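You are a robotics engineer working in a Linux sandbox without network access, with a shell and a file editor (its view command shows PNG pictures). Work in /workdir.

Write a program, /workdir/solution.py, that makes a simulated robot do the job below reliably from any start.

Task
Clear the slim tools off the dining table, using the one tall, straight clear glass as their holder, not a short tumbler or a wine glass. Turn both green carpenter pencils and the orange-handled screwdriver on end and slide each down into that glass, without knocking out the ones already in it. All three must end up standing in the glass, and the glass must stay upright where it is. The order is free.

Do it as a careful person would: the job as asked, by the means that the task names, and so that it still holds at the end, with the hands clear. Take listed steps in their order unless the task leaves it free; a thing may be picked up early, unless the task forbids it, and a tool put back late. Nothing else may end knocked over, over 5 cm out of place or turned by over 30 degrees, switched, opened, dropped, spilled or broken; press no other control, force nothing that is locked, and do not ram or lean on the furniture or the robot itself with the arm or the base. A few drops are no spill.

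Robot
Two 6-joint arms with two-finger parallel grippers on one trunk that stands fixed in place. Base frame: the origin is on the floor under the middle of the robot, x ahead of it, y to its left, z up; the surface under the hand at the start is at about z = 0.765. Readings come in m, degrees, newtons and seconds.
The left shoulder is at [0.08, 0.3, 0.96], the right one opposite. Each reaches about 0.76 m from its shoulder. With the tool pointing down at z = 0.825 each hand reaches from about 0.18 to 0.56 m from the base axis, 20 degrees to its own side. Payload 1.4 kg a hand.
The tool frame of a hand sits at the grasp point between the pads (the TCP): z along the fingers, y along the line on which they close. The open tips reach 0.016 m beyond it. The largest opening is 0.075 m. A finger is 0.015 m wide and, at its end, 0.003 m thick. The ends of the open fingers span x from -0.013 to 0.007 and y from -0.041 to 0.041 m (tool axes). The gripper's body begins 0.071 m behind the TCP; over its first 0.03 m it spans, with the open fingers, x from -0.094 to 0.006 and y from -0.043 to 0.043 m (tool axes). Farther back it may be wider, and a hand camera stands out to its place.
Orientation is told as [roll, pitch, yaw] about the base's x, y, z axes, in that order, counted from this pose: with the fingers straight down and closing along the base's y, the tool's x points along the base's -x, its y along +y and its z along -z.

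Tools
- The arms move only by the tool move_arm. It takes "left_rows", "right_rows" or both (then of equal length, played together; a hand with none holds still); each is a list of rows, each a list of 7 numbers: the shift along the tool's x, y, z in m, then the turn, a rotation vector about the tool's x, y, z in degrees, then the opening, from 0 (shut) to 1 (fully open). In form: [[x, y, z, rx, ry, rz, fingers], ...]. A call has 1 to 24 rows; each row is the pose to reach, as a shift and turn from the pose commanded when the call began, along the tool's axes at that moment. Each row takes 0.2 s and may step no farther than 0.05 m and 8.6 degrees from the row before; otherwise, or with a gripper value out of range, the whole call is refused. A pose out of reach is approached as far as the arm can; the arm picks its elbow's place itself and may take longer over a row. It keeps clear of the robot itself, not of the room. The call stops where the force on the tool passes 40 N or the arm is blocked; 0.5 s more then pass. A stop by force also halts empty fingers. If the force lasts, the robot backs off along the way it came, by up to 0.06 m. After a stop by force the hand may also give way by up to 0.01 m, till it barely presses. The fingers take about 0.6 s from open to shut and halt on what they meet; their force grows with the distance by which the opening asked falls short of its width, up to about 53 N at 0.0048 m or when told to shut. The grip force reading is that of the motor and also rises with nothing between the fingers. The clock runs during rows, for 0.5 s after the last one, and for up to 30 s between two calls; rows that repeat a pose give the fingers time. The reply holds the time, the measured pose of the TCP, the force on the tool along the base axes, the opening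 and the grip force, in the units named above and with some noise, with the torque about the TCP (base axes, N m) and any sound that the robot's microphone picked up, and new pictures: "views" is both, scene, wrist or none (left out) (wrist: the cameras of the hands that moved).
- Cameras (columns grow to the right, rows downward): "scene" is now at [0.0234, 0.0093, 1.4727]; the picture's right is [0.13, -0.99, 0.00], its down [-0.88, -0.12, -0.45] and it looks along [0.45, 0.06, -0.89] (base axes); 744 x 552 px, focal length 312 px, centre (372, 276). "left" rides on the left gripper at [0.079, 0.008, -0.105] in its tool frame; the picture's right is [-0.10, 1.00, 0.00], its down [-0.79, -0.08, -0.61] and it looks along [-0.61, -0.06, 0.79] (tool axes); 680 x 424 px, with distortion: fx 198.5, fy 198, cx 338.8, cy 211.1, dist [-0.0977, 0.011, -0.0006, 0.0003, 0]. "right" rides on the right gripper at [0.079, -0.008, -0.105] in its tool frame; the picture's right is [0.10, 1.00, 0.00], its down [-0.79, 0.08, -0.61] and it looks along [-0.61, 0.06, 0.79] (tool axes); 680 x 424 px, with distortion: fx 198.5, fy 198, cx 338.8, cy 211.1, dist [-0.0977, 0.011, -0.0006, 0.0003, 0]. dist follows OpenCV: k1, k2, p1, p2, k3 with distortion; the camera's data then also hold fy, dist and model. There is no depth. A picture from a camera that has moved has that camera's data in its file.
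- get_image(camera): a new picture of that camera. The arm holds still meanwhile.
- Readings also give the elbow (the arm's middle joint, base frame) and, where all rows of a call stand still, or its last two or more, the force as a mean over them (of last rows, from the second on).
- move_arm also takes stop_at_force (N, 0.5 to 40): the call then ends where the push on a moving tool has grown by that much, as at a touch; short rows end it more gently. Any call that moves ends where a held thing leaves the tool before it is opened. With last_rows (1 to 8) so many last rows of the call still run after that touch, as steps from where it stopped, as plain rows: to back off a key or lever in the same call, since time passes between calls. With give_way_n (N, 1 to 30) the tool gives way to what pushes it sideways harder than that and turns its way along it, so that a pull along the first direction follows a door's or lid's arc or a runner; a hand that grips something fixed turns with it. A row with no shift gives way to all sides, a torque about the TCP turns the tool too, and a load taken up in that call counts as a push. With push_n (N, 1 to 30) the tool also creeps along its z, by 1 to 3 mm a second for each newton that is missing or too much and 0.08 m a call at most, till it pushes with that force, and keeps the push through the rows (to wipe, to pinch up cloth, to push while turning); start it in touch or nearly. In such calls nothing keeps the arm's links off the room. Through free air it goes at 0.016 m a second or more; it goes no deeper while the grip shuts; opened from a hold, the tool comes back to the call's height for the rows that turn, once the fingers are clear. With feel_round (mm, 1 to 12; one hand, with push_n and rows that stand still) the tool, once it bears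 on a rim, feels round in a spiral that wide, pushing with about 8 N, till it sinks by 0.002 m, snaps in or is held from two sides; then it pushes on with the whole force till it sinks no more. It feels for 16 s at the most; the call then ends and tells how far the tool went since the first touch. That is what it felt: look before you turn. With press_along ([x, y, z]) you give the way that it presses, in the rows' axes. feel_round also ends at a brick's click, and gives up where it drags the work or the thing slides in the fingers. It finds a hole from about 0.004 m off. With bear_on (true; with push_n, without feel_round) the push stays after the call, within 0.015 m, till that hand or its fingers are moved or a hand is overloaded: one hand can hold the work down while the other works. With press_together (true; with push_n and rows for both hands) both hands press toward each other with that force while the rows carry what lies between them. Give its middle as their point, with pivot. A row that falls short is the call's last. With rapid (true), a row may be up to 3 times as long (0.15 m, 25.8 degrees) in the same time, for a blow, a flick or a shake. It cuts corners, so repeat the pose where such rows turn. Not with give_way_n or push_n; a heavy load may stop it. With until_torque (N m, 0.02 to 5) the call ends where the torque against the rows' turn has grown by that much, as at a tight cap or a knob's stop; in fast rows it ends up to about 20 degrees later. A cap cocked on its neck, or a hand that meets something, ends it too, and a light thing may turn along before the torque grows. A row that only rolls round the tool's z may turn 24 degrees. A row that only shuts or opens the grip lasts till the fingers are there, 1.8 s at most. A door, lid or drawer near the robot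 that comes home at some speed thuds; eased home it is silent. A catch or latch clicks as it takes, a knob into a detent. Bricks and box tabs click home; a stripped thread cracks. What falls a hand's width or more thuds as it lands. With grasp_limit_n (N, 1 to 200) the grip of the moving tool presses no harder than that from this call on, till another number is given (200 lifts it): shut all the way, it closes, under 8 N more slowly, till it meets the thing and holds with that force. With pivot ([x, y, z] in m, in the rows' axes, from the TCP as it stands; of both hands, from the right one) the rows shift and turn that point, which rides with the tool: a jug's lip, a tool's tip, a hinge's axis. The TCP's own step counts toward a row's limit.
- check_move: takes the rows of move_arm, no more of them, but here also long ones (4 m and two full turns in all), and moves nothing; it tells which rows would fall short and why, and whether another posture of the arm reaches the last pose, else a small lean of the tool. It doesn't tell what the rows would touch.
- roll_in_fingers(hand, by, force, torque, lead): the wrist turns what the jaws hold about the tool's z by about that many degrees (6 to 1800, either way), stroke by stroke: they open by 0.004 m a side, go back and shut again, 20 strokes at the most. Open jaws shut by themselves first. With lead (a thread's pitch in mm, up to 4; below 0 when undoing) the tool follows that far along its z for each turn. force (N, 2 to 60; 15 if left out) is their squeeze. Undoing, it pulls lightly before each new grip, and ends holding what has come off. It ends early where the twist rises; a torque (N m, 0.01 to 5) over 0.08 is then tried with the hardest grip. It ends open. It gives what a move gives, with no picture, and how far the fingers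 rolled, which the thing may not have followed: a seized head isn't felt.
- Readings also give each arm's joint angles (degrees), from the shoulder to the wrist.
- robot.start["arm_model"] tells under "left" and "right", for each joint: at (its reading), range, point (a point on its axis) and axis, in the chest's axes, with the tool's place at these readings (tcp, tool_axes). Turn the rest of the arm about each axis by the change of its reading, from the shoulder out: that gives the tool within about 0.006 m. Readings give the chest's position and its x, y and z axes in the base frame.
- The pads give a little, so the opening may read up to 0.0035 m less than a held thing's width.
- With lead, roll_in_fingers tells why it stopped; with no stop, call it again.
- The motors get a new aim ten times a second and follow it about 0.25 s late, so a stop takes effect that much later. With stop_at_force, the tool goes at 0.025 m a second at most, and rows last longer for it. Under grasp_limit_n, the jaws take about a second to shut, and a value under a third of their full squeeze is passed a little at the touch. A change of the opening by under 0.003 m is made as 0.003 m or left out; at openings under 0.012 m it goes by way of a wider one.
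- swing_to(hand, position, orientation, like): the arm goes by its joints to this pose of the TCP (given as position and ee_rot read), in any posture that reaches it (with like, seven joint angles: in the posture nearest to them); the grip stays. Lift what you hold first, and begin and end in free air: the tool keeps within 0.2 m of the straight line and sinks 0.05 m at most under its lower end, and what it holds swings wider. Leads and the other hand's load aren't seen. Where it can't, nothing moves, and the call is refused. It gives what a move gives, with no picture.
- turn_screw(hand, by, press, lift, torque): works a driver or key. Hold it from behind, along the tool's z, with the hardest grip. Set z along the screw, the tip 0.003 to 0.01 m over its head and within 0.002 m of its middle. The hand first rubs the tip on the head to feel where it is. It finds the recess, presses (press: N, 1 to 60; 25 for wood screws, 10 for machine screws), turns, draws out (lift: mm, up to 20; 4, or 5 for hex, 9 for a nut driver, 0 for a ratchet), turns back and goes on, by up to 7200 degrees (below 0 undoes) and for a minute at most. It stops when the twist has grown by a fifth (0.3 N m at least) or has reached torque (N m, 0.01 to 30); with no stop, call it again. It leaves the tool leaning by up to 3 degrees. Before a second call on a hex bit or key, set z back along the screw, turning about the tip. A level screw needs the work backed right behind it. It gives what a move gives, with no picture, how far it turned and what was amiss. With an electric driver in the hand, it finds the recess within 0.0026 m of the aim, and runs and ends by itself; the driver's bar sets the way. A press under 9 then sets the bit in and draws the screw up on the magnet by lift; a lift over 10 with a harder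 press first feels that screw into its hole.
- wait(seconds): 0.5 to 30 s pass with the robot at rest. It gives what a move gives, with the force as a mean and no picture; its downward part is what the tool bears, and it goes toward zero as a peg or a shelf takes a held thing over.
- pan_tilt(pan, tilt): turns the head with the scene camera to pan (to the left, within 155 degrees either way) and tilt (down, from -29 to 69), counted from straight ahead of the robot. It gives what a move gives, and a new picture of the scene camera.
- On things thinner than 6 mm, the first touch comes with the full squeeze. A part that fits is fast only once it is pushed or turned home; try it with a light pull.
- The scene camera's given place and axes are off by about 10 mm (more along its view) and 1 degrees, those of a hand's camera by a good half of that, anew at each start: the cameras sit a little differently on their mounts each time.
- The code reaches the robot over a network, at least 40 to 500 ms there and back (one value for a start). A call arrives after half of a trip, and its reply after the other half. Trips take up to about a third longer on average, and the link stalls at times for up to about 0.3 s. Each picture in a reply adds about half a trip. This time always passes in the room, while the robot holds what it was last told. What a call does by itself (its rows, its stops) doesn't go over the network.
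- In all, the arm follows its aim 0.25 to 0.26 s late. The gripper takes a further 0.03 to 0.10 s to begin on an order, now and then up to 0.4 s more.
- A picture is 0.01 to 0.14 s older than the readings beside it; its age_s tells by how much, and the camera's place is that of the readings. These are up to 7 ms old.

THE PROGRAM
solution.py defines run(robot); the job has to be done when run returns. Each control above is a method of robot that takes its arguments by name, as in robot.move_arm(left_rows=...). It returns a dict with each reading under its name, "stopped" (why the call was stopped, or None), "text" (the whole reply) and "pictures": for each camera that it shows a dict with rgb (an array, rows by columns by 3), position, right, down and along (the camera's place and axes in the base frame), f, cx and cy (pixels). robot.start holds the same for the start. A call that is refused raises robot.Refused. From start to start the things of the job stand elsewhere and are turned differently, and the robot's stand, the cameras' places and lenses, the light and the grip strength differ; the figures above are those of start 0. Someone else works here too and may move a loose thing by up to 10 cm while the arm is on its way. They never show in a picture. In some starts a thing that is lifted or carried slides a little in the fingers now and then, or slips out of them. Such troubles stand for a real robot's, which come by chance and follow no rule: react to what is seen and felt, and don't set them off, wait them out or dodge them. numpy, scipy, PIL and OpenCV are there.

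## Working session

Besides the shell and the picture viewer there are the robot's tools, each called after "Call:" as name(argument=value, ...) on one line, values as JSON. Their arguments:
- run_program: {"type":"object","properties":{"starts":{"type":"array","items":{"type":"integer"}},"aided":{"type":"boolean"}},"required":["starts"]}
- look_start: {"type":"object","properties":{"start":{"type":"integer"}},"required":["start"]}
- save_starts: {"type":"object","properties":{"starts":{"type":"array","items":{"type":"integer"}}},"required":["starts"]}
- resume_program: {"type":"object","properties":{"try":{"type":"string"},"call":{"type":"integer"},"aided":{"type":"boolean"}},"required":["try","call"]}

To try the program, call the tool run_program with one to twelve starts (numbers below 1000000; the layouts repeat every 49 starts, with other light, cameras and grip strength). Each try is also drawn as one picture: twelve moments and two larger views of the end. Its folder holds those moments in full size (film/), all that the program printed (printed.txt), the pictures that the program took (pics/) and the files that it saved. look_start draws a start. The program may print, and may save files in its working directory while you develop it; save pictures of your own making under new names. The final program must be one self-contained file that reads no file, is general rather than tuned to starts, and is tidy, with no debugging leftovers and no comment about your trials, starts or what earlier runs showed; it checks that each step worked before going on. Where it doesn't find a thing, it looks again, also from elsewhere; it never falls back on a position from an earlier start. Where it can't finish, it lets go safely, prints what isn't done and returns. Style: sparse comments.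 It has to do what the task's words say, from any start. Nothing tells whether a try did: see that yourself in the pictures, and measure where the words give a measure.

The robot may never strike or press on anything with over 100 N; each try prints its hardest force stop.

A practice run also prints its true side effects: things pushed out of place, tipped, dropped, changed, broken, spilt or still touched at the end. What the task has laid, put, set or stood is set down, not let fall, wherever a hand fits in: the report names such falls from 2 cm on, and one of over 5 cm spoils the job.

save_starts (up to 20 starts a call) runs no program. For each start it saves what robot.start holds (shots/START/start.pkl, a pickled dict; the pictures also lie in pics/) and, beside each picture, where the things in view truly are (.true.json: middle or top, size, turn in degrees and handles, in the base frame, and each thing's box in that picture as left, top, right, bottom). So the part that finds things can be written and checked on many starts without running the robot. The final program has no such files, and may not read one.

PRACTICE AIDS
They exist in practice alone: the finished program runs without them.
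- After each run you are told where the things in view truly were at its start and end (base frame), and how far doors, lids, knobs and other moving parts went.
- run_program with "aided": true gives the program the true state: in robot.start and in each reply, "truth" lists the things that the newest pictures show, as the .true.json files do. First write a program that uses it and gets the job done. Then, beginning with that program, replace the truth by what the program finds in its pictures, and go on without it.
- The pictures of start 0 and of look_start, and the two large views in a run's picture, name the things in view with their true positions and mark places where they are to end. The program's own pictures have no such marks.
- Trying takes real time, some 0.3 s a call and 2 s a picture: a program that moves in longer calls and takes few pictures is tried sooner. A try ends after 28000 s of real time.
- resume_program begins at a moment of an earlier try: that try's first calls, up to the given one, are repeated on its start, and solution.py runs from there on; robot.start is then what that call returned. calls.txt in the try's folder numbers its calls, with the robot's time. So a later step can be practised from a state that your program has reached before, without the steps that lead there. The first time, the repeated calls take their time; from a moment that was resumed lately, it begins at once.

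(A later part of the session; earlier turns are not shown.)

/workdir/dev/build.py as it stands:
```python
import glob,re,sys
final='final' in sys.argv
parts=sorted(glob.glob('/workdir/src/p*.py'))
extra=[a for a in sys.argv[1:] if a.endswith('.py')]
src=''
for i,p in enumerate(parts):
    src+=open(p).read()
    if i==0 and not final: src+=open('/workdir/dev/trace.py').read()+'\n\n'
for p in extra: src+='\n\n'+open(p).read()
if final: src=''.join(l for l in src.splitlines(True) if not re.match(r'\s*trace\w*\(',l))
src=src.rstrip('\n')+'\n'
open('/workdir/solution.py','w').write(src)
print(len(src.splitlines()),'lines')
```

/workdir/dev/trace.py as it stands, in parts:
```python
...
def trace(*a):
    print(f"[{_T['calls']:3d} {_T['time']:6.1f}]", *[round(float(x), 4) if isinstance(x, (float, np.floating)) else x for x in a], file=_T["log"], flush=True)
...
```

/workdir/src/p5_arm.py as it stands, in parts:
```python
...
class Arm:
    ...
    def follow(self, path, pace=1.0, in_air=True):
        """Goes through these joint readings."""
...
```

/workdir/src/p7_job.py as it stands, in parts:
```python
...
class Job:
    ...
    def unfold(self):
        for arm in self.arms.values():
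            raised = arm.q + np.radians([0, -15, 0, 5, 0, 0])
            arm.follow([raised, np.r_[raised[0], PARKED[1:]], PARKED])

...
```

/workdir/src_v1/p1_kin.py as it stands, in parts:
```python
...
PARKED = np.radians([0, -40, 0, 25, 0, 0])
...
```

Call:
run_program(starts=[25,3], aided=true)

```text
start 25: the program crashed; ended at 72 s after 45 calls; force stops 0; side effects: none; picture: runs/019_start25/film.png
truly, at the start (base frame, m): carpenter pencil middle [0.482, -0.232, 0.768], turned 170.0 degrees; tall glass middle [0.502, -0.021, 0.84], turned 13.0 degrees; carpenter pencil middle [0.34, -0.415, 0.768], turned 63.0 degrees; cross screwdriver middle [0.53, 0.186, 0.78], turned -137.0 degrees; vegetable oil bottle middle [0.6, -0.536, 0.905], turned 101.0 degrees; lid middle [0.6, -0.536, 1.036], turned 101.0 degrees; elderflower bottle middle [0.6, -0.624, 0.918], turned 109.0 degrees; lid middle [0.6, -0.624, 1.06], turned 109.0 degrees; blue-rimmed plate middle [0.785, 0.15, 0.786], turned 89.0 degrees; blue-rimmed plate middle [0.784, 0.15, 0.78], turned 91.0 degrees; blue-rimmed plate middle [0.784, 0.151, 0.773], turned 91.0 degrees; bottle tray middle [0.6, -0.67, 0.775], turned 90.0 degrees
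truly, at the end (base frame, m): carpenter pencil middle [0.482, -0.232, 0.768], turned 170.0 degrees; tall glass middle [0.502, -0.021, 0.84], turned 13.0 degrees; carpenter pencil middle [0.34, -0.415, 0.768], turned 63.0 degrees; cross screwdriver middle [0.53, 0.186, 0.78], turned -137.0 degrees; vegetable oil bottle middle [0.6, -0.536, 0.905], turned 101.0 degrees; tumbler middle [0.908, -0.206, 0.813], turned 92.0 degrees; tumbler middle [0.911, -0.299, 0.813], turned 96.0 degrees; lid middle [0.6, -0.536, 1.036], turned 101.0 degrees; tumbler middle [0.911, -0.11, 0.813], turned 91.0 degrees; tumbler middle [0.905, -0.39, 0.813], turned 96.0 degrees; wine glass middle [0.838, -0.517, 0.852], turned 93.0 degrees; elderflower bottle middle [0.6, -0.624, 0.918], turned 109.0 degrees; blue-rimmed plate middle [0.785, 0.15, 0.786], turned 89.0 degrees; blue-rimmed plate middle [0.784, 0.15, 0.78], turned 91.0 degrees; blue-rimmed plate middle [0.784, 0.151, 0.773], turned 91.0 degrees; tumbler middle [1.003, -0.202, 0.813], turned 86.0 degrees
right [ 0.482 -0.232  0.768] [  9.1538  57.0849 -51.2641  84.1792   0.      -0.    ]
Traceback (most recent call last):
  File "solution.py", line 1719, in run
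    arm.follow([q0 + np.radians(d)]); robot.wait(seconds=3); arm.follow([q0])
    ~~~~~~~~~~^^^^^^^^^^^^^^^^^^^^^^
  File "solution.py", line 831, in follow
    self.play(vector(*(np.interp((call + share) * efforts[-1] / calls, efforts, a) for a in aims.T)))
    ~~~~~~~~~^^^^^^^^^^^^^^^^^^^^^^^^^^^^^^^^^^^^^^^^^^^^^^^^^^^^^^^^^^^^^^^^^^^^^^^^^^^^^^^^^^^^^^^^
  File "solution.py", line 807, in play
    raise Trouble(f"the {self.hand} arm was stopped: {reply['stopped'] or 'it fell short'}")
<run_path>.Trouble: the right arm was stopped: it fell short

start 3: the program ran to its end; ended at 167 s after 104 calls; force stops 0; side effects: none; picture: runs/019_start3/film.png
truly, at the start (base frame, m): carpenter pencil middle [0.289, -0.198, 0.768], turned -151.0 degrees; tall glass middle [0.453, -0.026, 0.84], turned -12.0 degrees; carpenter pencil middle [0.333, -0.331, 0.768], turned -31.0 degrees; cross screwdriver middle [0.36, 0.257, 0.78], turned -89.0 degrees; vegetable oil bottle middle [0.6, -0.636, 0.905], turned 101.0 degrees; lid middle [0.6, -0.636, 1.036], turned 101.0 degrees
truly, at the end (base frame, m): carpenter pencil middle [0.289, -0.198, 0.768], turned -151.0 degrees; tall glass middle [0.453, -0.026, 0.84], turned -12.0 degrees; carpenter pencil middle [0.333, -0.331, 0.768], turned -31.0 degrees; cross screwdriver middle [0.36, 0.257, 0.78], turned -89.0 degrees; vegetable oil bottle middle [0.6, -0.636, 0.905], turned 101.0 degrees; lid middle [0.6, -0.636, 1.036], turned 101.0 degrees
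right [ 0.333 -0.331  0.768] [-6.4784 17.0991 13.7288 59.172   0.     -0.    ]
```

```bash
cd /workdir; python3 dev/build.py; for r in runs/019_*; do echo $r; grep -E "\] T " $r/log.txt | cut -c1-130; done
```

```text
1699 lines
runs/019_start25
[  6   22.9] T [0, 0, 0, 0, 0, 0]    6,  -5, 126 |    6,  -5, 126 |    6,  -5, 126 |    6,  -5, 126
[  8   36.5] T [0, 0, -25, 0, 0, 0]   -5,  -2, 122 |    5,  -2, 126 |    5,  -2, 126 |    5,  -2, 126
[ 10   50.2] T [0, -20, 0, 0, 0, 0]    6,  -2, 126 |    5,  -2, 125 |    6,  -2, 126 |    6,  -2, 125
[ 12   64.0] T [0, 0, 0, -30, 0, 0]    6,  -5, 125 |    6,  -5, 125 |    7,  -5, 125 |    6,  -5, 125
runs/019_start3
[  6   23.8] T [0, 0, 0, 0, 0, 0]   -3,  -9, 125 |   -3,  -9, 125 |   -3,  -9, 125 |   -3,  -9, 125
[  8   39.1] T [0, 0, -25, 0, 0, 0]   -4,  -8, 125 |   -4,  -8, 125 |   -4,  -8, 125 |   -4,  -8, 125
[ 10   53.9] T [0, -20, 0, 0, 0, 0]   -4,  -9, 125 |   -4,  -9, 125 |   -4,  -9, 125 |   -4,  -9, 125
[ 12   69.0] T [0, 0, 0, -30, 0, 0]   -3,  -9, 125 |   -4,  -9, 125 |   -3,  -9, 125 |   -3,  -9, 125
[ 14   83.9] T [0, 14, -26, 8, 0, 0]   -3,  -8, 125 |   -3,  -8, 125 |   -3,  -8, 125 |   -3,  -8, 125
[ 16   98.4] T [0, -14, 20, -8, 0, 0]   -4,  -8, 125 |   -4,  -8, 125 |   -4,  -8, 125 |   -4,  -8, 125
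[ 18  112.9] T [0, -20, 20, 0, 0, 0]   -4,  -9, 125 |   -4,  -9, 125 |   -4,  -9, 125 |   -4,  -9, 125
[ 20  127.7] T [15, -10, 0, 0, 0, 0]   -4,  -9, 124 |   -4,  -9, 125 |   -4,  -9, 125 |   -4,  -9, 125
[ 22  143.0] T [0, 0, 0, 0, 25, 0]   -3,  -8, 125 |   -3,  -8, 125 |   -3,  -8, 125 |   -3,  -8, 125
[ 24  159.4] T [0, 0, 0, 0, 0, 40]   -3,  -9, 125 |   -3,  -9, 125 |   -4,  -9, 125 |   -3,  -9, 125
```

```bash
cd /workdir; cat > dev/x21.py <<'E'
def run(robot):
    job = Job(robot); job.unfold()
    def grey(r, hand): return cv2.cvtColor(np.ascontiguousarray(r["pictures"][hand]["rgb"][..., :3]), cv2.COLOR_RGB2GRAY)
    def flow(a, b):
        mask = np.full(a.shape, 255, np.uint8); mask[170:, 170:510] = 0
        p = cv2.goodFeaturesToTrack(b, 60, 0.05, 10, mask=mask)
        q, ok, _ = cv2.calcOpticalFlowPyrLK(b, a, p, None, winSize=(31, 31), maxLevel=4)
        d = np.median((q - p)[ok[:, 0] > 0][:, 0], axis=0); return f"{d[0]:5.1f},{d[1]:5.1f}"
    for hand in ("right", "left"):
        arm = job.arms[hand]
        for a, b in (([0, 0, 0, 60], [0, 0, -25, 60]), ([0, 0, -25, 60], [0, 0, 0, 60]), ([0, 25, -35, 70], [0, 25, -60, 70]), ([0, 25, -60, 70], [0, 25, -35, 70]),
                     ([0, 38, -61, 77], [0, 24, -35, 69]), ([0, 24, -35, 69], [0, 38, -61, 77]), ([0, -40, 0, 25], [0, 30, -45, 70])):
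            arm.follow([np.radians(a + [0, 0])]); robot.wait(seconds=3); arm.follow([np.radians(b + [0, 0])])
            rs = [robot.get_image(camera=hand)]
            for s in (0.5, 3):
                robot.wait(seconds=s); rs.append(robot.get_image(camera=hand))
            trace("T", hand, a, b, np.degrees(arm.q[1:4]).round(0), " | ".join(flow(grey(r, hand), grey(rs[-1], hand)) for r in rs[:-1]))
        arm.follow([PARKED])
E
python3 dev/build.py dev/x21.py
```

```text
1719 lines
```

Call:
run_program(starts=[25,3], aided=true)

```text
start 25: the program ran to its end; ended at 205 s after 116 calls; force stops 0; side effects: none; picture: runs/020_start25/film.png
truly, at the start (base frame, m): carpenter pencil middle [0.482, -0.232, 0.768], turned 170.0 degrees; tall glass middle [0.502, -0.021, 0.84], turned 13.0 degrees; carpenter pencil middle [0.34, -0.415, 0.768], turned 63.0 degrees; cross screwdriver middle [0.53, 0.186, 0.78], turned -137.0 degrees; vegetable oil bottle middle [0.6, -0.536, 0.905], turned 101.0 degrees; lid middle [0.6, -0.536, 1.036], turned 101.0 degrees; elderflower bottle middle [0.6, -0.624, 0.918], turned 109.0 degrees; lid middle [0.6, -0.624, 1.06], turned 109.0 degrees; blue-rimmed plate middle [0.785, 0.15, 0.786], turned 89.0 degrees; blue-rimmed plate middle [0.784, 0.15, 0.78], turned 91.0 degrees; blue-rimmed plate middle [0.784, 0.151, 0.773], turned 91.0 degrees; bottle tray middle [0.6, -0.67, 0.775], turned 90.0 degrees
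truly, at the end (base frame, m): carpenter pencil middle [0.482, -0.232, 0.768], turned 170.0 degrees; tall glass middle [0.502, -0.021, 0.84], turned 13.0 degrees; carpenter pencil middle [0.34, -0.415, 0.768], turned 63.0 degrees; cross screwdriver middle [0.53, 0.186, 0.78], turned -137.0 degrees

start 3: the program ran to its end; ended at 225 s after 116 calls; force stops 0; side effects: none; picture: runs/020_start3/film.png
truly, at the start (base frame, m): carpenter pencil middle [0.289, -0.198, 0.768], turned -151.0 degrees; tall glass middle [0.453, -0.026, 0.84], turned -12.0 degrees; carpenter pencil middle [0.333, -0.331, 0.768], turned -31.0 degrees; cross screwdriver middle [0.36, 0.257, 0.78], turned -89.0 degrees; vegetable oil bottle middle [0.6, -0.636, 0.905], turned 101.0 degrees; lid middle [0.6, -0.636, 1.036], turned 101.0 degrees
truly, at the end (base frame, m): carpenter pencil middle [0.289, -0.198, 0.768], turned -151.0 degrees; tall glass middle [0.453, -0.026, 0.84], turned -12.0 degrees; carpenter pencil middle [0.333, -0.331, 0.768], turned -31.0 degrees; cross screwdriver middle [0.36, 0.257, 0.78], turned -89.0 degrees
```

```bash
cd /workdir; python3 dev/build.py; for r in runs/020_*; do echo $r; grep -E "\] T " $r/log.txt | cut -c1-130; done
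```

```text
1699 lines
runs/020_start25
[  4   20.3] T right [0, 0, 0, 60] [0, 0, -25, 60] [  0. -26.  61.]   0.2,  0.4 |   0.1,  0.3
[  6   32.5] T right [0, 0, -25, 60] [0, 0, 0, 60] [ 0.  0. 60.]   0.1, -0.2 |   0.0, -0.1
[  8   45.8] T right [0, 25, -35, 70] [0, 25, -60, 70] [ 26. -62.  71.]   0.3,  0.8 |   0.1,  0.2
[ 10   57.8] T right [0, 25, -60, 70] [0, 25, -35, 70] [ 24. -33.  68.]  -0.0, -0.2 |   0.0, -0.1
[ 12   70.5] T right [0, 38, -61, 77] [0, 24, -35, 69] [ 24. -36.  69.]  -0.2, -3.5 |  -0.0, -0.1
[ 14   82.3] T right [0, 24, -35, 69] [0, 38, -61, 77] [ 40. -65.  78.]   0.1, 30.0 |   0.1,  0.0
[ 16   98.8] T right [0, -40, 0, 25] [0, 30, -45, 70] [ 30. -44.  69.]   0.1,  0.1 |   0.1,  0.1
[ 19  117.5] T left [0, 0, 0, 60] [0, 0, -25, 60] [ -1. -24.  60.]  -0.1,  0.2 |  -0.1,  0.1
[ 21  129.6] T left [0, 0, -25, 60] [0, 0, 0, 60] [ 0.  0. 60.]  -0.0, -0.1 |  -0.0, -0.1
[ 23  142.7] T left [0, 25, -35, 70] [0, 25, -60, 70] [ 26. -60.  70.]   0.1,  0.1 |   0.1, -0.0
[ 25  154.7] T left [0, 25, -60, 70] [0, 25, -35, 70] [ 26. -36.  70.]   0.0, -0.4 |  -0.0, -0.3
[ 27  167.4] T left [0, 38, -61, 77] [0, 24, -35, 69] [ 24. -35.  69.]  -0.0,  0.0 |  -0.0,  0.0
[ 29  179.3] T left [0, 24, -35, 69] [0, 38, -61, 77] [ 39. -64.  78.]  -0.1,  0.0 |  -0.1, -0.1
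[ 31  195.8] T left [0, -40, 0, 25] [0, 30, -45, 70] [ 31. -47.  70.]  -0.2,  0.0 |  -0.1,  0.0
runs/020_start3
[  4   21.0] T right [0, 0, 0, 60] [0, 0, -25, 60] [  0. -25.  60.]   0.2,  0.4 |   0.2,  0.4
[  6   34.4] T right [0, 0, -25, 60] [0, 0, 0, 60] [-0.  0. 60.]  -0.1, -0.3 |  -0.1, -0.2
[  8   48.9] T right [0, 25, -35, 70] [0, 25, -60, 70] [ 25. -61.  71.]  -0.1,  0.2 |  -0.1,  0.1
[ 10   62.5] T right [0, 25, -60, 70] [0, 25, -35, 70] [ 26. -35.  70.]  -0.3,  0.1 |  -0.2,  0.1
[ 12   76.5] T right [0, 38, -61, 77] [0, 24, -35, 69] [ 24. -34.  68.]  -0.2,  0.0 |  -0.2, -0.0
[ 14   89.8] T right [0, 24, -35, 69] [0, 38, -61, 77] [ 38. -61.  77.]   0.1,  0.1 |   0.1,  0.1
[ 16  107.3] T right [0, -40, 0, 25] [0, 30, -45, 70] [ 30. -45.  70.]   0.1, -0.2 |   0.1, -0.1
[ 19  127.7] T left [0, 0, 0, 60] [0, 0, -25, 60] [ -0. -26.  61.]   0.1,  0.3 |   0.0,  0.2
[ 21  141.2] T left [0, 0, -25, 60] [0, 0, 0, 60] [ 0. -0. 60.]  -0.0, -0.2 |  -0.0, -0.1
[ 23  155.7] T left [0, 25, -35, 70] [0, 25, -60, 70] [ 26. -59.  70.]   0.2,  0.3 |   0.2,  0.2
[ 25  169.1] T left [0, 25, -60, 70] [0, 25, -35, 70] [ 25. -34.  69.]  -0.1, -0.2 |  -0.0, -0.1
[ 27  183.3] T left [0, 38, -61, 77] [0, 24, -35, 69] [ 24. -34.  68.]  -0.0,  0.0 |  -0.0, -0.0
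[ 29  196.6] T left [0, 24, -35, 69] [0, 38, -61, 77] [ 39. -64.  79.]  -0.1, -0.1 |  -0.0, -0.0
[ 31  214.4] T left [0, -40, 0, 25] [0, 30, -45, 70] [ 30. -45.  70.]   0.2,  0.1 |   0.1,  0.1
```

```bash
cd /workdir && wc -l src/*.py && cat src/p0_head.py src/p2_vis.py
```

```text
   61 src/p0_head.py
  100 src/p1_kin.py
  304 src/p2_vis.py
  111 src/p3_est.py
  149 src/p4_room.py
   56 src/p5_arm.py
  232 src/p6_plan.py
  631 src/p7_job.py
 1644 total
"""Stands both carpenter pencils and the screwdriver in the tall glass."""
from collections import Counter, namedtuple
from itertools import product

import cv2
import numpy as np
from scipy import ndimage
from scipy.spatial.transform import Rotation

UP = np.array([0.0, 0.0, 1.0])
TABLE = 0.765
RIM, GLASS_FLOOR = TABLE + 0.15, TABLE + 0.012
BORE_RADIUS, RIM_RADIUS, GLASS_RADIUS = 0.029, 0.031, 0.032

# Lengths run from the butt. The marks are the ends of the green paint, or the orange caps.
Shape = namedtuple("Shape", "count length marks height width")
SHAPES = {
    "pencil": Shape(2, 0.142, (0.0, 0.121), 0.0035, 0.013),
    "screwdriver": Shape(1, 0.204, (0.008, 0.092), 0.0155, 0.033),
}


class Trouble(Exception):
    """A step did not work out."""


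def unit(v):
    v = np.asarray(v, float)
    return v / np.maximum(np.linalg.norm(v, axis=-1, keepdims=True), 1e-12)


def dot(a, b):
    return np.sum(a * b, -1)


def apply(matrix, v):
    return np.einsum("...ij,...j->...i", matrix, v)


def vector(*parts):
    return np.stack(np.broadcast_arrays(*parts), -1).astype(float)


def level(heading):
    return vector(np.cos(heading), np.sin(heading), 0.0)


def turn(axis, angle):
    i, j = (axis + 1) % 3, (axis + 2) % 3
    matrix = np.zeros(np.shape(angle) + (3, 3))
    matrix[..., axis, axis] = 1
    matrix[..., i, i] = matrix[..., j, j] = np.cos(angle)
    matrix[..., j, i], matrix[..., i, j] = np.sin(angle), -np.sin(angle)
    return matrix


def to_segment(points, a, b):
    share = np.clip(dot(points - a, b - a) / dot(b - a, b - a), 0, 1)
    return np.linalg.norm(points - a - share[..., None] * (b - a), axis=-1)


# Pictures

# marks: the butt's end first; clear: which marks are in plain view; sure: evidence for that order.
Sighting = namedtuple("Sighting", "kind marks clear sure")


class View:
    """A picture with its camera. eye and axes begin as told and are corrected later."""

    def __init__(self, reply, camera, arms):
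        picture = reply["pictures"][camera]
        self.camera = camera
        self.q = {hand: arm.q for hand, arm in arms.items()}
        self.width = {hand: arm.width for hand, arm in arms.items()}
        u, _, vt = np.linalg.svd(vector(picture["right"], picture["down"], picture["along"]))
        self.told = self.eye, self.axes = np.array(picture["position"], float), u @ vt
        self.focal = np.array([picture["f"], picture.get("fy", picture["f"])], float)
        self.centre = np.array([picture["cx"], picture["cy"]], float)
        self.lens = np.array(picture.get("dist", np.zeros(5)), float)
        rgb = np.asarray(picture["rgb"])[..., :3].astype(np.float32)
        self.size = np.array(rgb.shape[1::-1])
        top, low = rgb.max(2), rgb.min(2)
        plain = (top - low < 0.35 * top) & (top > np.percentile(top, 80)) & (top < 250)
        rgb /= np.median(rgb[plain], axis=0) if plain.sum() > 500 else 160
        self.grey = rgb.mean(2)
        red, green, blue = cv2.split(cv2.GaussianBlur(rgb, (0, 0), 0.6))
        top, low = np.maximum.reduce([red, green, blue]), np.minimum.reduce([red, green, blue])
        self.green = (green - np.maximum(red, blue)) / (green + 0.2)
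        self.orange = (red - np.maximum(green, blue)) / (red + 0.2)
        self.green_or_wood = (green - blue) / (top + 0.1)
        self.bare = ((low > 0.25) & (top - low < 0.25 * top)).astype(np.float32)
        self.white = ((low > 0.43) & (top - low < 0.14 * top)).astype(np.float32)

    def distort(self, n):
        k1, k2, p1, p2, k3 = self.lens
        x, y = n[..., 0], n[..., 1]
        r2 = x * x + y * y
        gain = 1 + r2 * (k1 + r2 * (k2 + r2 * k3))
        return vector(x * gain + 2 * p1 * x * y + p2 * (r2 + 2 * x * x),
                      y * gain + p1 * (r2 + 2 * y * y) + 2 * p2 * x * y)

    def project(self, points):
        local = (points - self.eye) @ self.axes
        n = np.clip(local[..., :2] / np.maximum(local[..., 2:], 1e-6), -4, 4)
        return self.distort(n) * self.focal + self.centre

    def rays(self, pixels):
        """Directions in the camera's own axes."""
        n = bent = (pixels - self.centre) / self.focal
        for _ in range(14 if self.lens.any() else 0):
            n = n + bent - self.distort(n)
        return unit(vector(n[..., 0], n[..., 1], 1.0))

    def shows(self, points, margin=3):
        pixels = self.project(points)
        return np.all((pixels > margin) & (pixels < self.size - 1 - margin), -1)

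    def sample(self, image, points):
        pixels = self.project(points)
        return ndimage.map_coordinates(image, [pixels[..., 1], pixels[..., 0]], order=1, mode="nearest")


class Plane:
    """A plane in space on which a picture is measured; unwanted tells which of its points to leave out."""

    def __init__(self, view, origin, normal, unwanted=None):
        self.view, self.origin, self.normal, self.unwanted = view, origin, normal, unwanted

    def points(self, pixels):
        rays = self.view.rays(pixels) @ self.view.axes.T
        reach = (self.origin - self.view.eye) @ self.normal / (rays @ self.normal + 1e-9)
        return self.view.eye + rays * np.where(reach > 0, reach, 1e3)[..., None]

    def across(self, way):
        return np.cross(self.normal, way)

    def patches(self, image, faint, strong):
        """Points of each patch of one colour, out to half its strength."""
        count, labels, stats, _ = cv2.connectedComponentsWithStats((image > faint).astype(np.uint8))
        for label in np.nonzero(stats[1:count, 4] >= 8)[0] + 1:
            x, y, w, h = stats[label, :4]
            rows, columns = np.nonzero(labels[y:y + h, x:x + w] == label)
            values = image[rows + y, columns + x]
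            peak = np.percentile(values, 85)
            points = self.points(vector(columns + x, rows + y)[values > 0.52 * peak])
            if self.unwanted:
                points = points[~self.unwanted(points)]
            if len(points) and peak > strong and np.linalg.norm(points - self.view.eye, axis=1).max() < 1.4:
                yield points

    def strips(self, points):
        """Splits a patch into straight strips; gives the middle, way and points of each."""
        for _ in range(3):
            if len(points) < 12:
                return
            way = main_axis(points)
            own = np.ones(len(points), bool)
            if np.ptp(points @ self.across(way)) > 0.026:
                angles = np.radians(np.arange(0, 180, 2))[:, None]
                offsets = (np.cos(angles) * way + np.sin(angles) * self.across(way)) @ points.T
                offsets -= offsets.min(1, keepdims=True)
                counts = [np.convolve(np.bincount((row / 0.002).astype(int)), np.ones(8)) for row in offsets]
                best = np.argmax([c.max() for c in counts])
                own = np.abs(offsets[best] - (counts[best].argmax() - 3) * 0.002) < 0.0095
            if own.sum() >= 12:
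                yield points[own].mean(0), main_axis(points[own]), points[own]
            points = points[~own]


def main_axis(points):
    return np.linalg.svd(points - points.mean(0), full_matrices=False)[2][0]


def spread(values):
    return np.diff(np.percentile(values, [3, 97]))[0]


def find_pencils(plane):
    view, found = plane.view, []
    for patch in sorted(plane.patches(view.green, 0.07, 0.11), key=len, reverse=True):
        for middle, way, points in plane.strips(patch):
            along, side = (points - middle) @ way, plane.across(way)
            known = any(to_segment(middle, *marks) < 0.006 for marks in found)
            if known or not (0.03 < np.ptp(along) < 0.19 and spread(points @ side) < 0.024):
                continue
            steps = np.arange(along.min() - 0.05, along.max() + 0.05, 0.0005)
            lanes = np.linspace(-0.003, 0.003, 5)[:, None] * side
            profile = view.sample(view.green, middle + steps[:, None, None] * way + lanes).mean(1)
            painted = steps[profile > 0.45 * np.percentile(profile[100:-100], 70)]
            painted = max(np.split(painted, np.nonzero(np.diff(painted) > 0.007)[0] + 1), key=len)
            if len(painted) < 40:
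                continue
            marks = middle + painted[[0, -1], None] * way
            beyond = marks[:, None] + np.array([-1, 1])[:, None, None] * np.linspace(0.004, 0.012, 5)[:, None] * way
            beside = np.concatenate([beyond + 0.012 * side, beyond - 0.012 * side], 1)
            wood = view.sample(view.orange, beyond).mean(1) - view.sample(view.orange, beside).mean(1)
            lead = np.diff(np.where(view.sample(view.bare, beside).mean(1) > 0.6, wood - 0.03, 0))[0]
            full = np.ptp(painted) > 0.96 * np.ptp(SHAPES["pencil"].marks)
            clear = view.shows(beyond[:, 0]) & (full | (view.sample(view.grey, beyond[:, :3]).mean(1) > 0.25))
            order = slice(None, None, 1 if lead > 0 else -1)
            found.append(marks)
            yield Sighting("pencil", marks[order], clear[order], min(abs(lead) / 0.05, 2) * clear.all())


def shaft_ridge(plane, lines):
    """How much darker than both its sides each point of these lines is."""
    view = plane.view
    side = 0.007 * plane.across(unit(lines[..., -1:, :] - lines[..., :1, :]))
    left, core, right = (view.sample(view.grey, lines + k * side) for k in (-1, 0, 1))
    beside = np.minimum(left, right)
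    return np.clip((beside - core) / (beside + 0.2), -0.1, 0.3) * view.shows(lines)


def find_shaft(plane, cap, way, fan=12):
    """Strength and points of the best thin line that leaves a cap within fan degrees of way."""
    angles = np.radians(np.arange(-fan, fan + 0.1, 0.5))[:, None, None, None]
    ways = np.cos(angles) * way + np.sin(angles) * plane.across(way)
    roots = cap + np.linspace(-0.004, 0.004, 9)[:, None, None] * plane.across(way)
    lines = (roots + ways * np.linspace(0.03, 0.1, 24)[:, None]).reshape(-1, 24, 3)
    ridge = shaft_ridge(plane, lines).mean(-1)
    return ridge.max(), lines[ridge.argmax()]


def find_caps(plane):
    return [p for p in plane.patches(plane.view.orange, 0.2, 0.24) if 0.012 < np.linalg.norm(np.ptp(p, axis=0)) < 0.085]


def find_screwdrivers(plane):
    view, caps = plane.view, find_caps(plane)
    lone = [cap.mean(0) for cap in caps]
    for pair in ((p, q) for i, p in enumerate(caps) for q in caps[:i]):
        marks = np.array([cap.mean(0) for cap in pair])
        way = unit(marks[1] - marks[0])
        handle = marks[0] + (marks[1] - marks[0]) * np.linspace(0.3, 0.7, 7)[:, None]
        if not 0.055 < np.linalg.norm(marks[1] - marks[0]) < 0.12 or np.median(view.sample(view.grey, handle)) > 0.42:
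            continue
        shafts = find_shaft(plane, marks[0], -way)[0], find_shaft(plane, marks[1], way)[0]
        girths = [spread(cap @ plane.across(way)) for cap in pair]
        lead = (shafts[1] - shafts[0]) / 0.08 + (girths[0] - girths[1]) / 0.008
        clear = np.array([view.shows(cap, 1).all() for cap in pair])
        order = slice(None, None, 1 if lead > 0 else -1)
        lone = [cap for cap in lone if to_segment(cap, *marks) > 0.001]
        yield Sighting("screwdriver", marks[order], clear[order], min(abs(lead), 2) * clear.all())
    for cap in lone:
        ways = level(np.radians(np.arange(0, 360, 5)))
        shades = view.sample(view.grey, cap - ways[:, None] * np.linspace(0.025, 0.06, 6)[:, None]).mean(1)
        if shades.min() < 0.42:
            strength, shaft = find_shaft(plane, cap, unit(ways[shades < shades.min() + 0.05].mean(0)), 20)
            if strength > 0.06:
                marks = np.array([cap - np.ptp(SHAPES["screwdriver"].marks) * unit(shaft[-1] - cap), cap])
                yield Sighting("screwdriver", marks, np.array([False, True]), 0)


def find_blades(plane, way):
    """Sightings of a screwdriver's front cap and tip, for one that points about along way."""
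    view = plane.view
    for cap in find_caps(plane):
        strength, line = find_shaft(plane, cap.mean(0), way, 45)
        if strength > 0.05:
            line = line[0] + unit(line[-1] - line[0]) * np.arange(0, 0.15, 0.001)[:, None]
            ridge = shaft_ridge(plane, line)
            end = np.cumsum(ridge[:-20] - 0.5 * strength).argmax()
            beyond = slice(end + 6, end + 20)
            tip = (view.shows(line[beyond]).all() and ridge[beyond].mean() < 0.2 * strength
                   and view.sample(view.grey, line[beyond]).min() > 0.4 and ridge[:end + 1].mean() > 0.08)
            trace("   blade", view.camera, strength, end, tip)
            if end > 25:
                yield Sighting("screwdriver", np.array([cap.mean(0), line[end]]), np.array([True, tip]), 0)


FINDERS = {"pencil": find_pencils, "screwdriver": find_screwdrivers}


def find_lying(view, kind):
    """Sightings that have bare table on both sides."""
    shape = SHAPES[kind]
    plane = Plane(view, (TABLE + shape.height) * UP, UP)
    for sighting in FINDERS[kind](plane):
        a, b = sighting.marks
        line = a + (b - a) * np.linspace(0, 1, 12)[:, None]
        side = plane.across(unit(b - a)) * (shape.width / 2 + 0.015)
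        if view.sample(view.bare, np.array([line + side, line - side])).mean() > 0.45:
            yield sighting


def is_whole(sighting):
    first, last = SHAPES[sighting.kind].marks
    ratio = np.linalg.norm(sighting.marks[1] - sighting.marks[0]) / (last - first)
    return sighting.clear.all() and 0.85 < ratio < 1.2


def find_rims(view, low, high, least=0.3):
    """Dark rings of the rim's size at the rim's height, as (score, middle), the best first."""
    step, gap, spokes = 0.00125, 0.0035, 20
    radii = RIM_RADIUS * (np.linspace(0.88, 1.12, 7) if view.camera in SIDE else np.ones(1))
    pad = int((radii[-1] + gap) / step) + 3
    xs, ys = (np.arange(low[i] - pad * step, high[i] + pad * step, step) for i in (0, 1))
    pixels = view.project(vector(xs[:, None], ys[None], RIM)).astype(np.float32)
    flat = cv2.GaussianBlur(cv2.remap(np.log(view.grey + 0.1), pixels, None, cv2.INTER_CUBIC), (0, 0), 0.7)

    def shifted(image, by):
        matrix = np.float32([[1, 0, by[1] / step], [0, 1, by[0] / step]])
        return cv2.warpAffine(image, matrix, image.shape[::-1], flags=cv2.INTER_LINEAR | cv2.WARP_INVERSE_MAP)

    scores = np.zeros(radii.shape + flat.shape, np.float32)
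    for way in level(np.arange(spokes) * np.pi / spokes):
        ridge = np.clip((np.minimum(shifted(flat, gap * way), shifted(flat, -gap * way)) - flat) / 0.07, -0.5, 1)
        scores += [(shifted(ridge, radius * way) + shifted(ridge, -radius * way)) / (2 * spokes) for radius in radii]
    score, xs, ys = scores.max(0)[pad:-pad, pad:-pad], xs[pad:-pad], ys[pad:-pad]
    peaks = (score >= cv2.dilate(score, np.ones((25, 25), np.uint8))) & (score > least)
    return sorted(((score[i, j], vector(xs[i], ys[j], RIM)) for i, j in np.argwhere(peaks)), key=lambda r: -r[0])


def find_standing(view, glass, most):
    """Foot and top, from the glass's axis, of each pencil that shows in the glass from above."""
    x, y = np.meshgrid(*[np.arange(-0.027, 0.0271, 0.003)] * 2)
    spots = vector(x, y, 0)[np.hypot(x, y) < 0.026]
    feet, tops = np.moveaxis(list(product(spots + GLASS_FLOOR * UP, spots + RIM * UP)), 1, 0)
    lows = Plane(view, RIM * UP, UP).points(view.project(glass + 0.9 * feet + 0.1 * tops))
    lines = lows[:, None] + np.linspace(0, 1, 12)[:, None] * (glass + tops - lows)[:, None]
    paint = view.sample(cv2.GaussianBlur(np.clip(view.green_or_wood / 0.14 - 1, -0.5, 0.5), (0, 0), 1.5), lines)
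    lengths, found = np.linalg.norm(lines[:, -1] - lows, axis=1), []
    # A pencil stands straight, or else it leans on the wall.
    unlikely = np.clip(0.022 - np.hypot(*tops.T[:2]), 0, np.hypot(*(tops - feet).T[:2]))
    for _ in range(most):
        score = paint.mean(1) * (lengths + 0.012) - 0.15 * unlikely
        best = score.argmax()
        trace("   standing", score[best] * 1000, (feet[best, :2] * 1000).round(0), (tops[best, :2] * 1000).round(0))
        if score[best] < 0.001:
            break
        found.append((feet[best], tops[best]))
        paint = np.where(to_segment(lines, lows[best], lines[best, -1] + 1e-6) < 0.0075, np.minimum(paint, -0.05), paint)
    return found


def shows_handle(view, glass):
    """Whether an orange cap shows over the glass."""
    x, y, z = np.meshgrid(*[np.arange(-0.03, 0.031, 0.005)] * 2, RIM + np.arange(0.045, 0.07, 0.005))
    return np.mean(view.sample(view.orange, glass + vector(x, y, z)) > 0.2) > 0.03


def find_fingertip(view, expected):
    """Pixel of the end of a dark finger against the table, or None."""
    left, top = np.round(expected).astype(int) - 36
    patch = cv2.GaussianBlur(view.grey[top:top + 96, left:left + 72], (0, 0), 0.6)
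    patch = cv2.resize(patch, None, fx=4, fy=4, interpolation=cv2.INTER_LINEAR)
    dark, light = np.percentile(patch[-80:], 15), np.median(patch[:200])
    for _ in range(2):
        shade = patch < (dark + light) / 2
        if not shade[-1].any():
            return None
        labels = cv2.connectedComponents(shade.astype(np.uint8))[1]
        finger = labels == np.bincount(labels[-1][shade[-1]]).argmax()
        rows, columns = np.nonzero(finger)
        row = rows.min()
        column = columns[rows <= row + 8].mean()
        if not 24 <= row <= 300:
            return None
        light = np.median(patch[row - 24:row - 8, max(int(column) - 16, 0):int(column) + 16])
    if light > 1.5 * dark + 0.05 and 8 < finger[row + 24].sum() < 56:
        return np.array([left + (column - 1.5) / 4, top + (row - 1.5) / 4])
    return None
```

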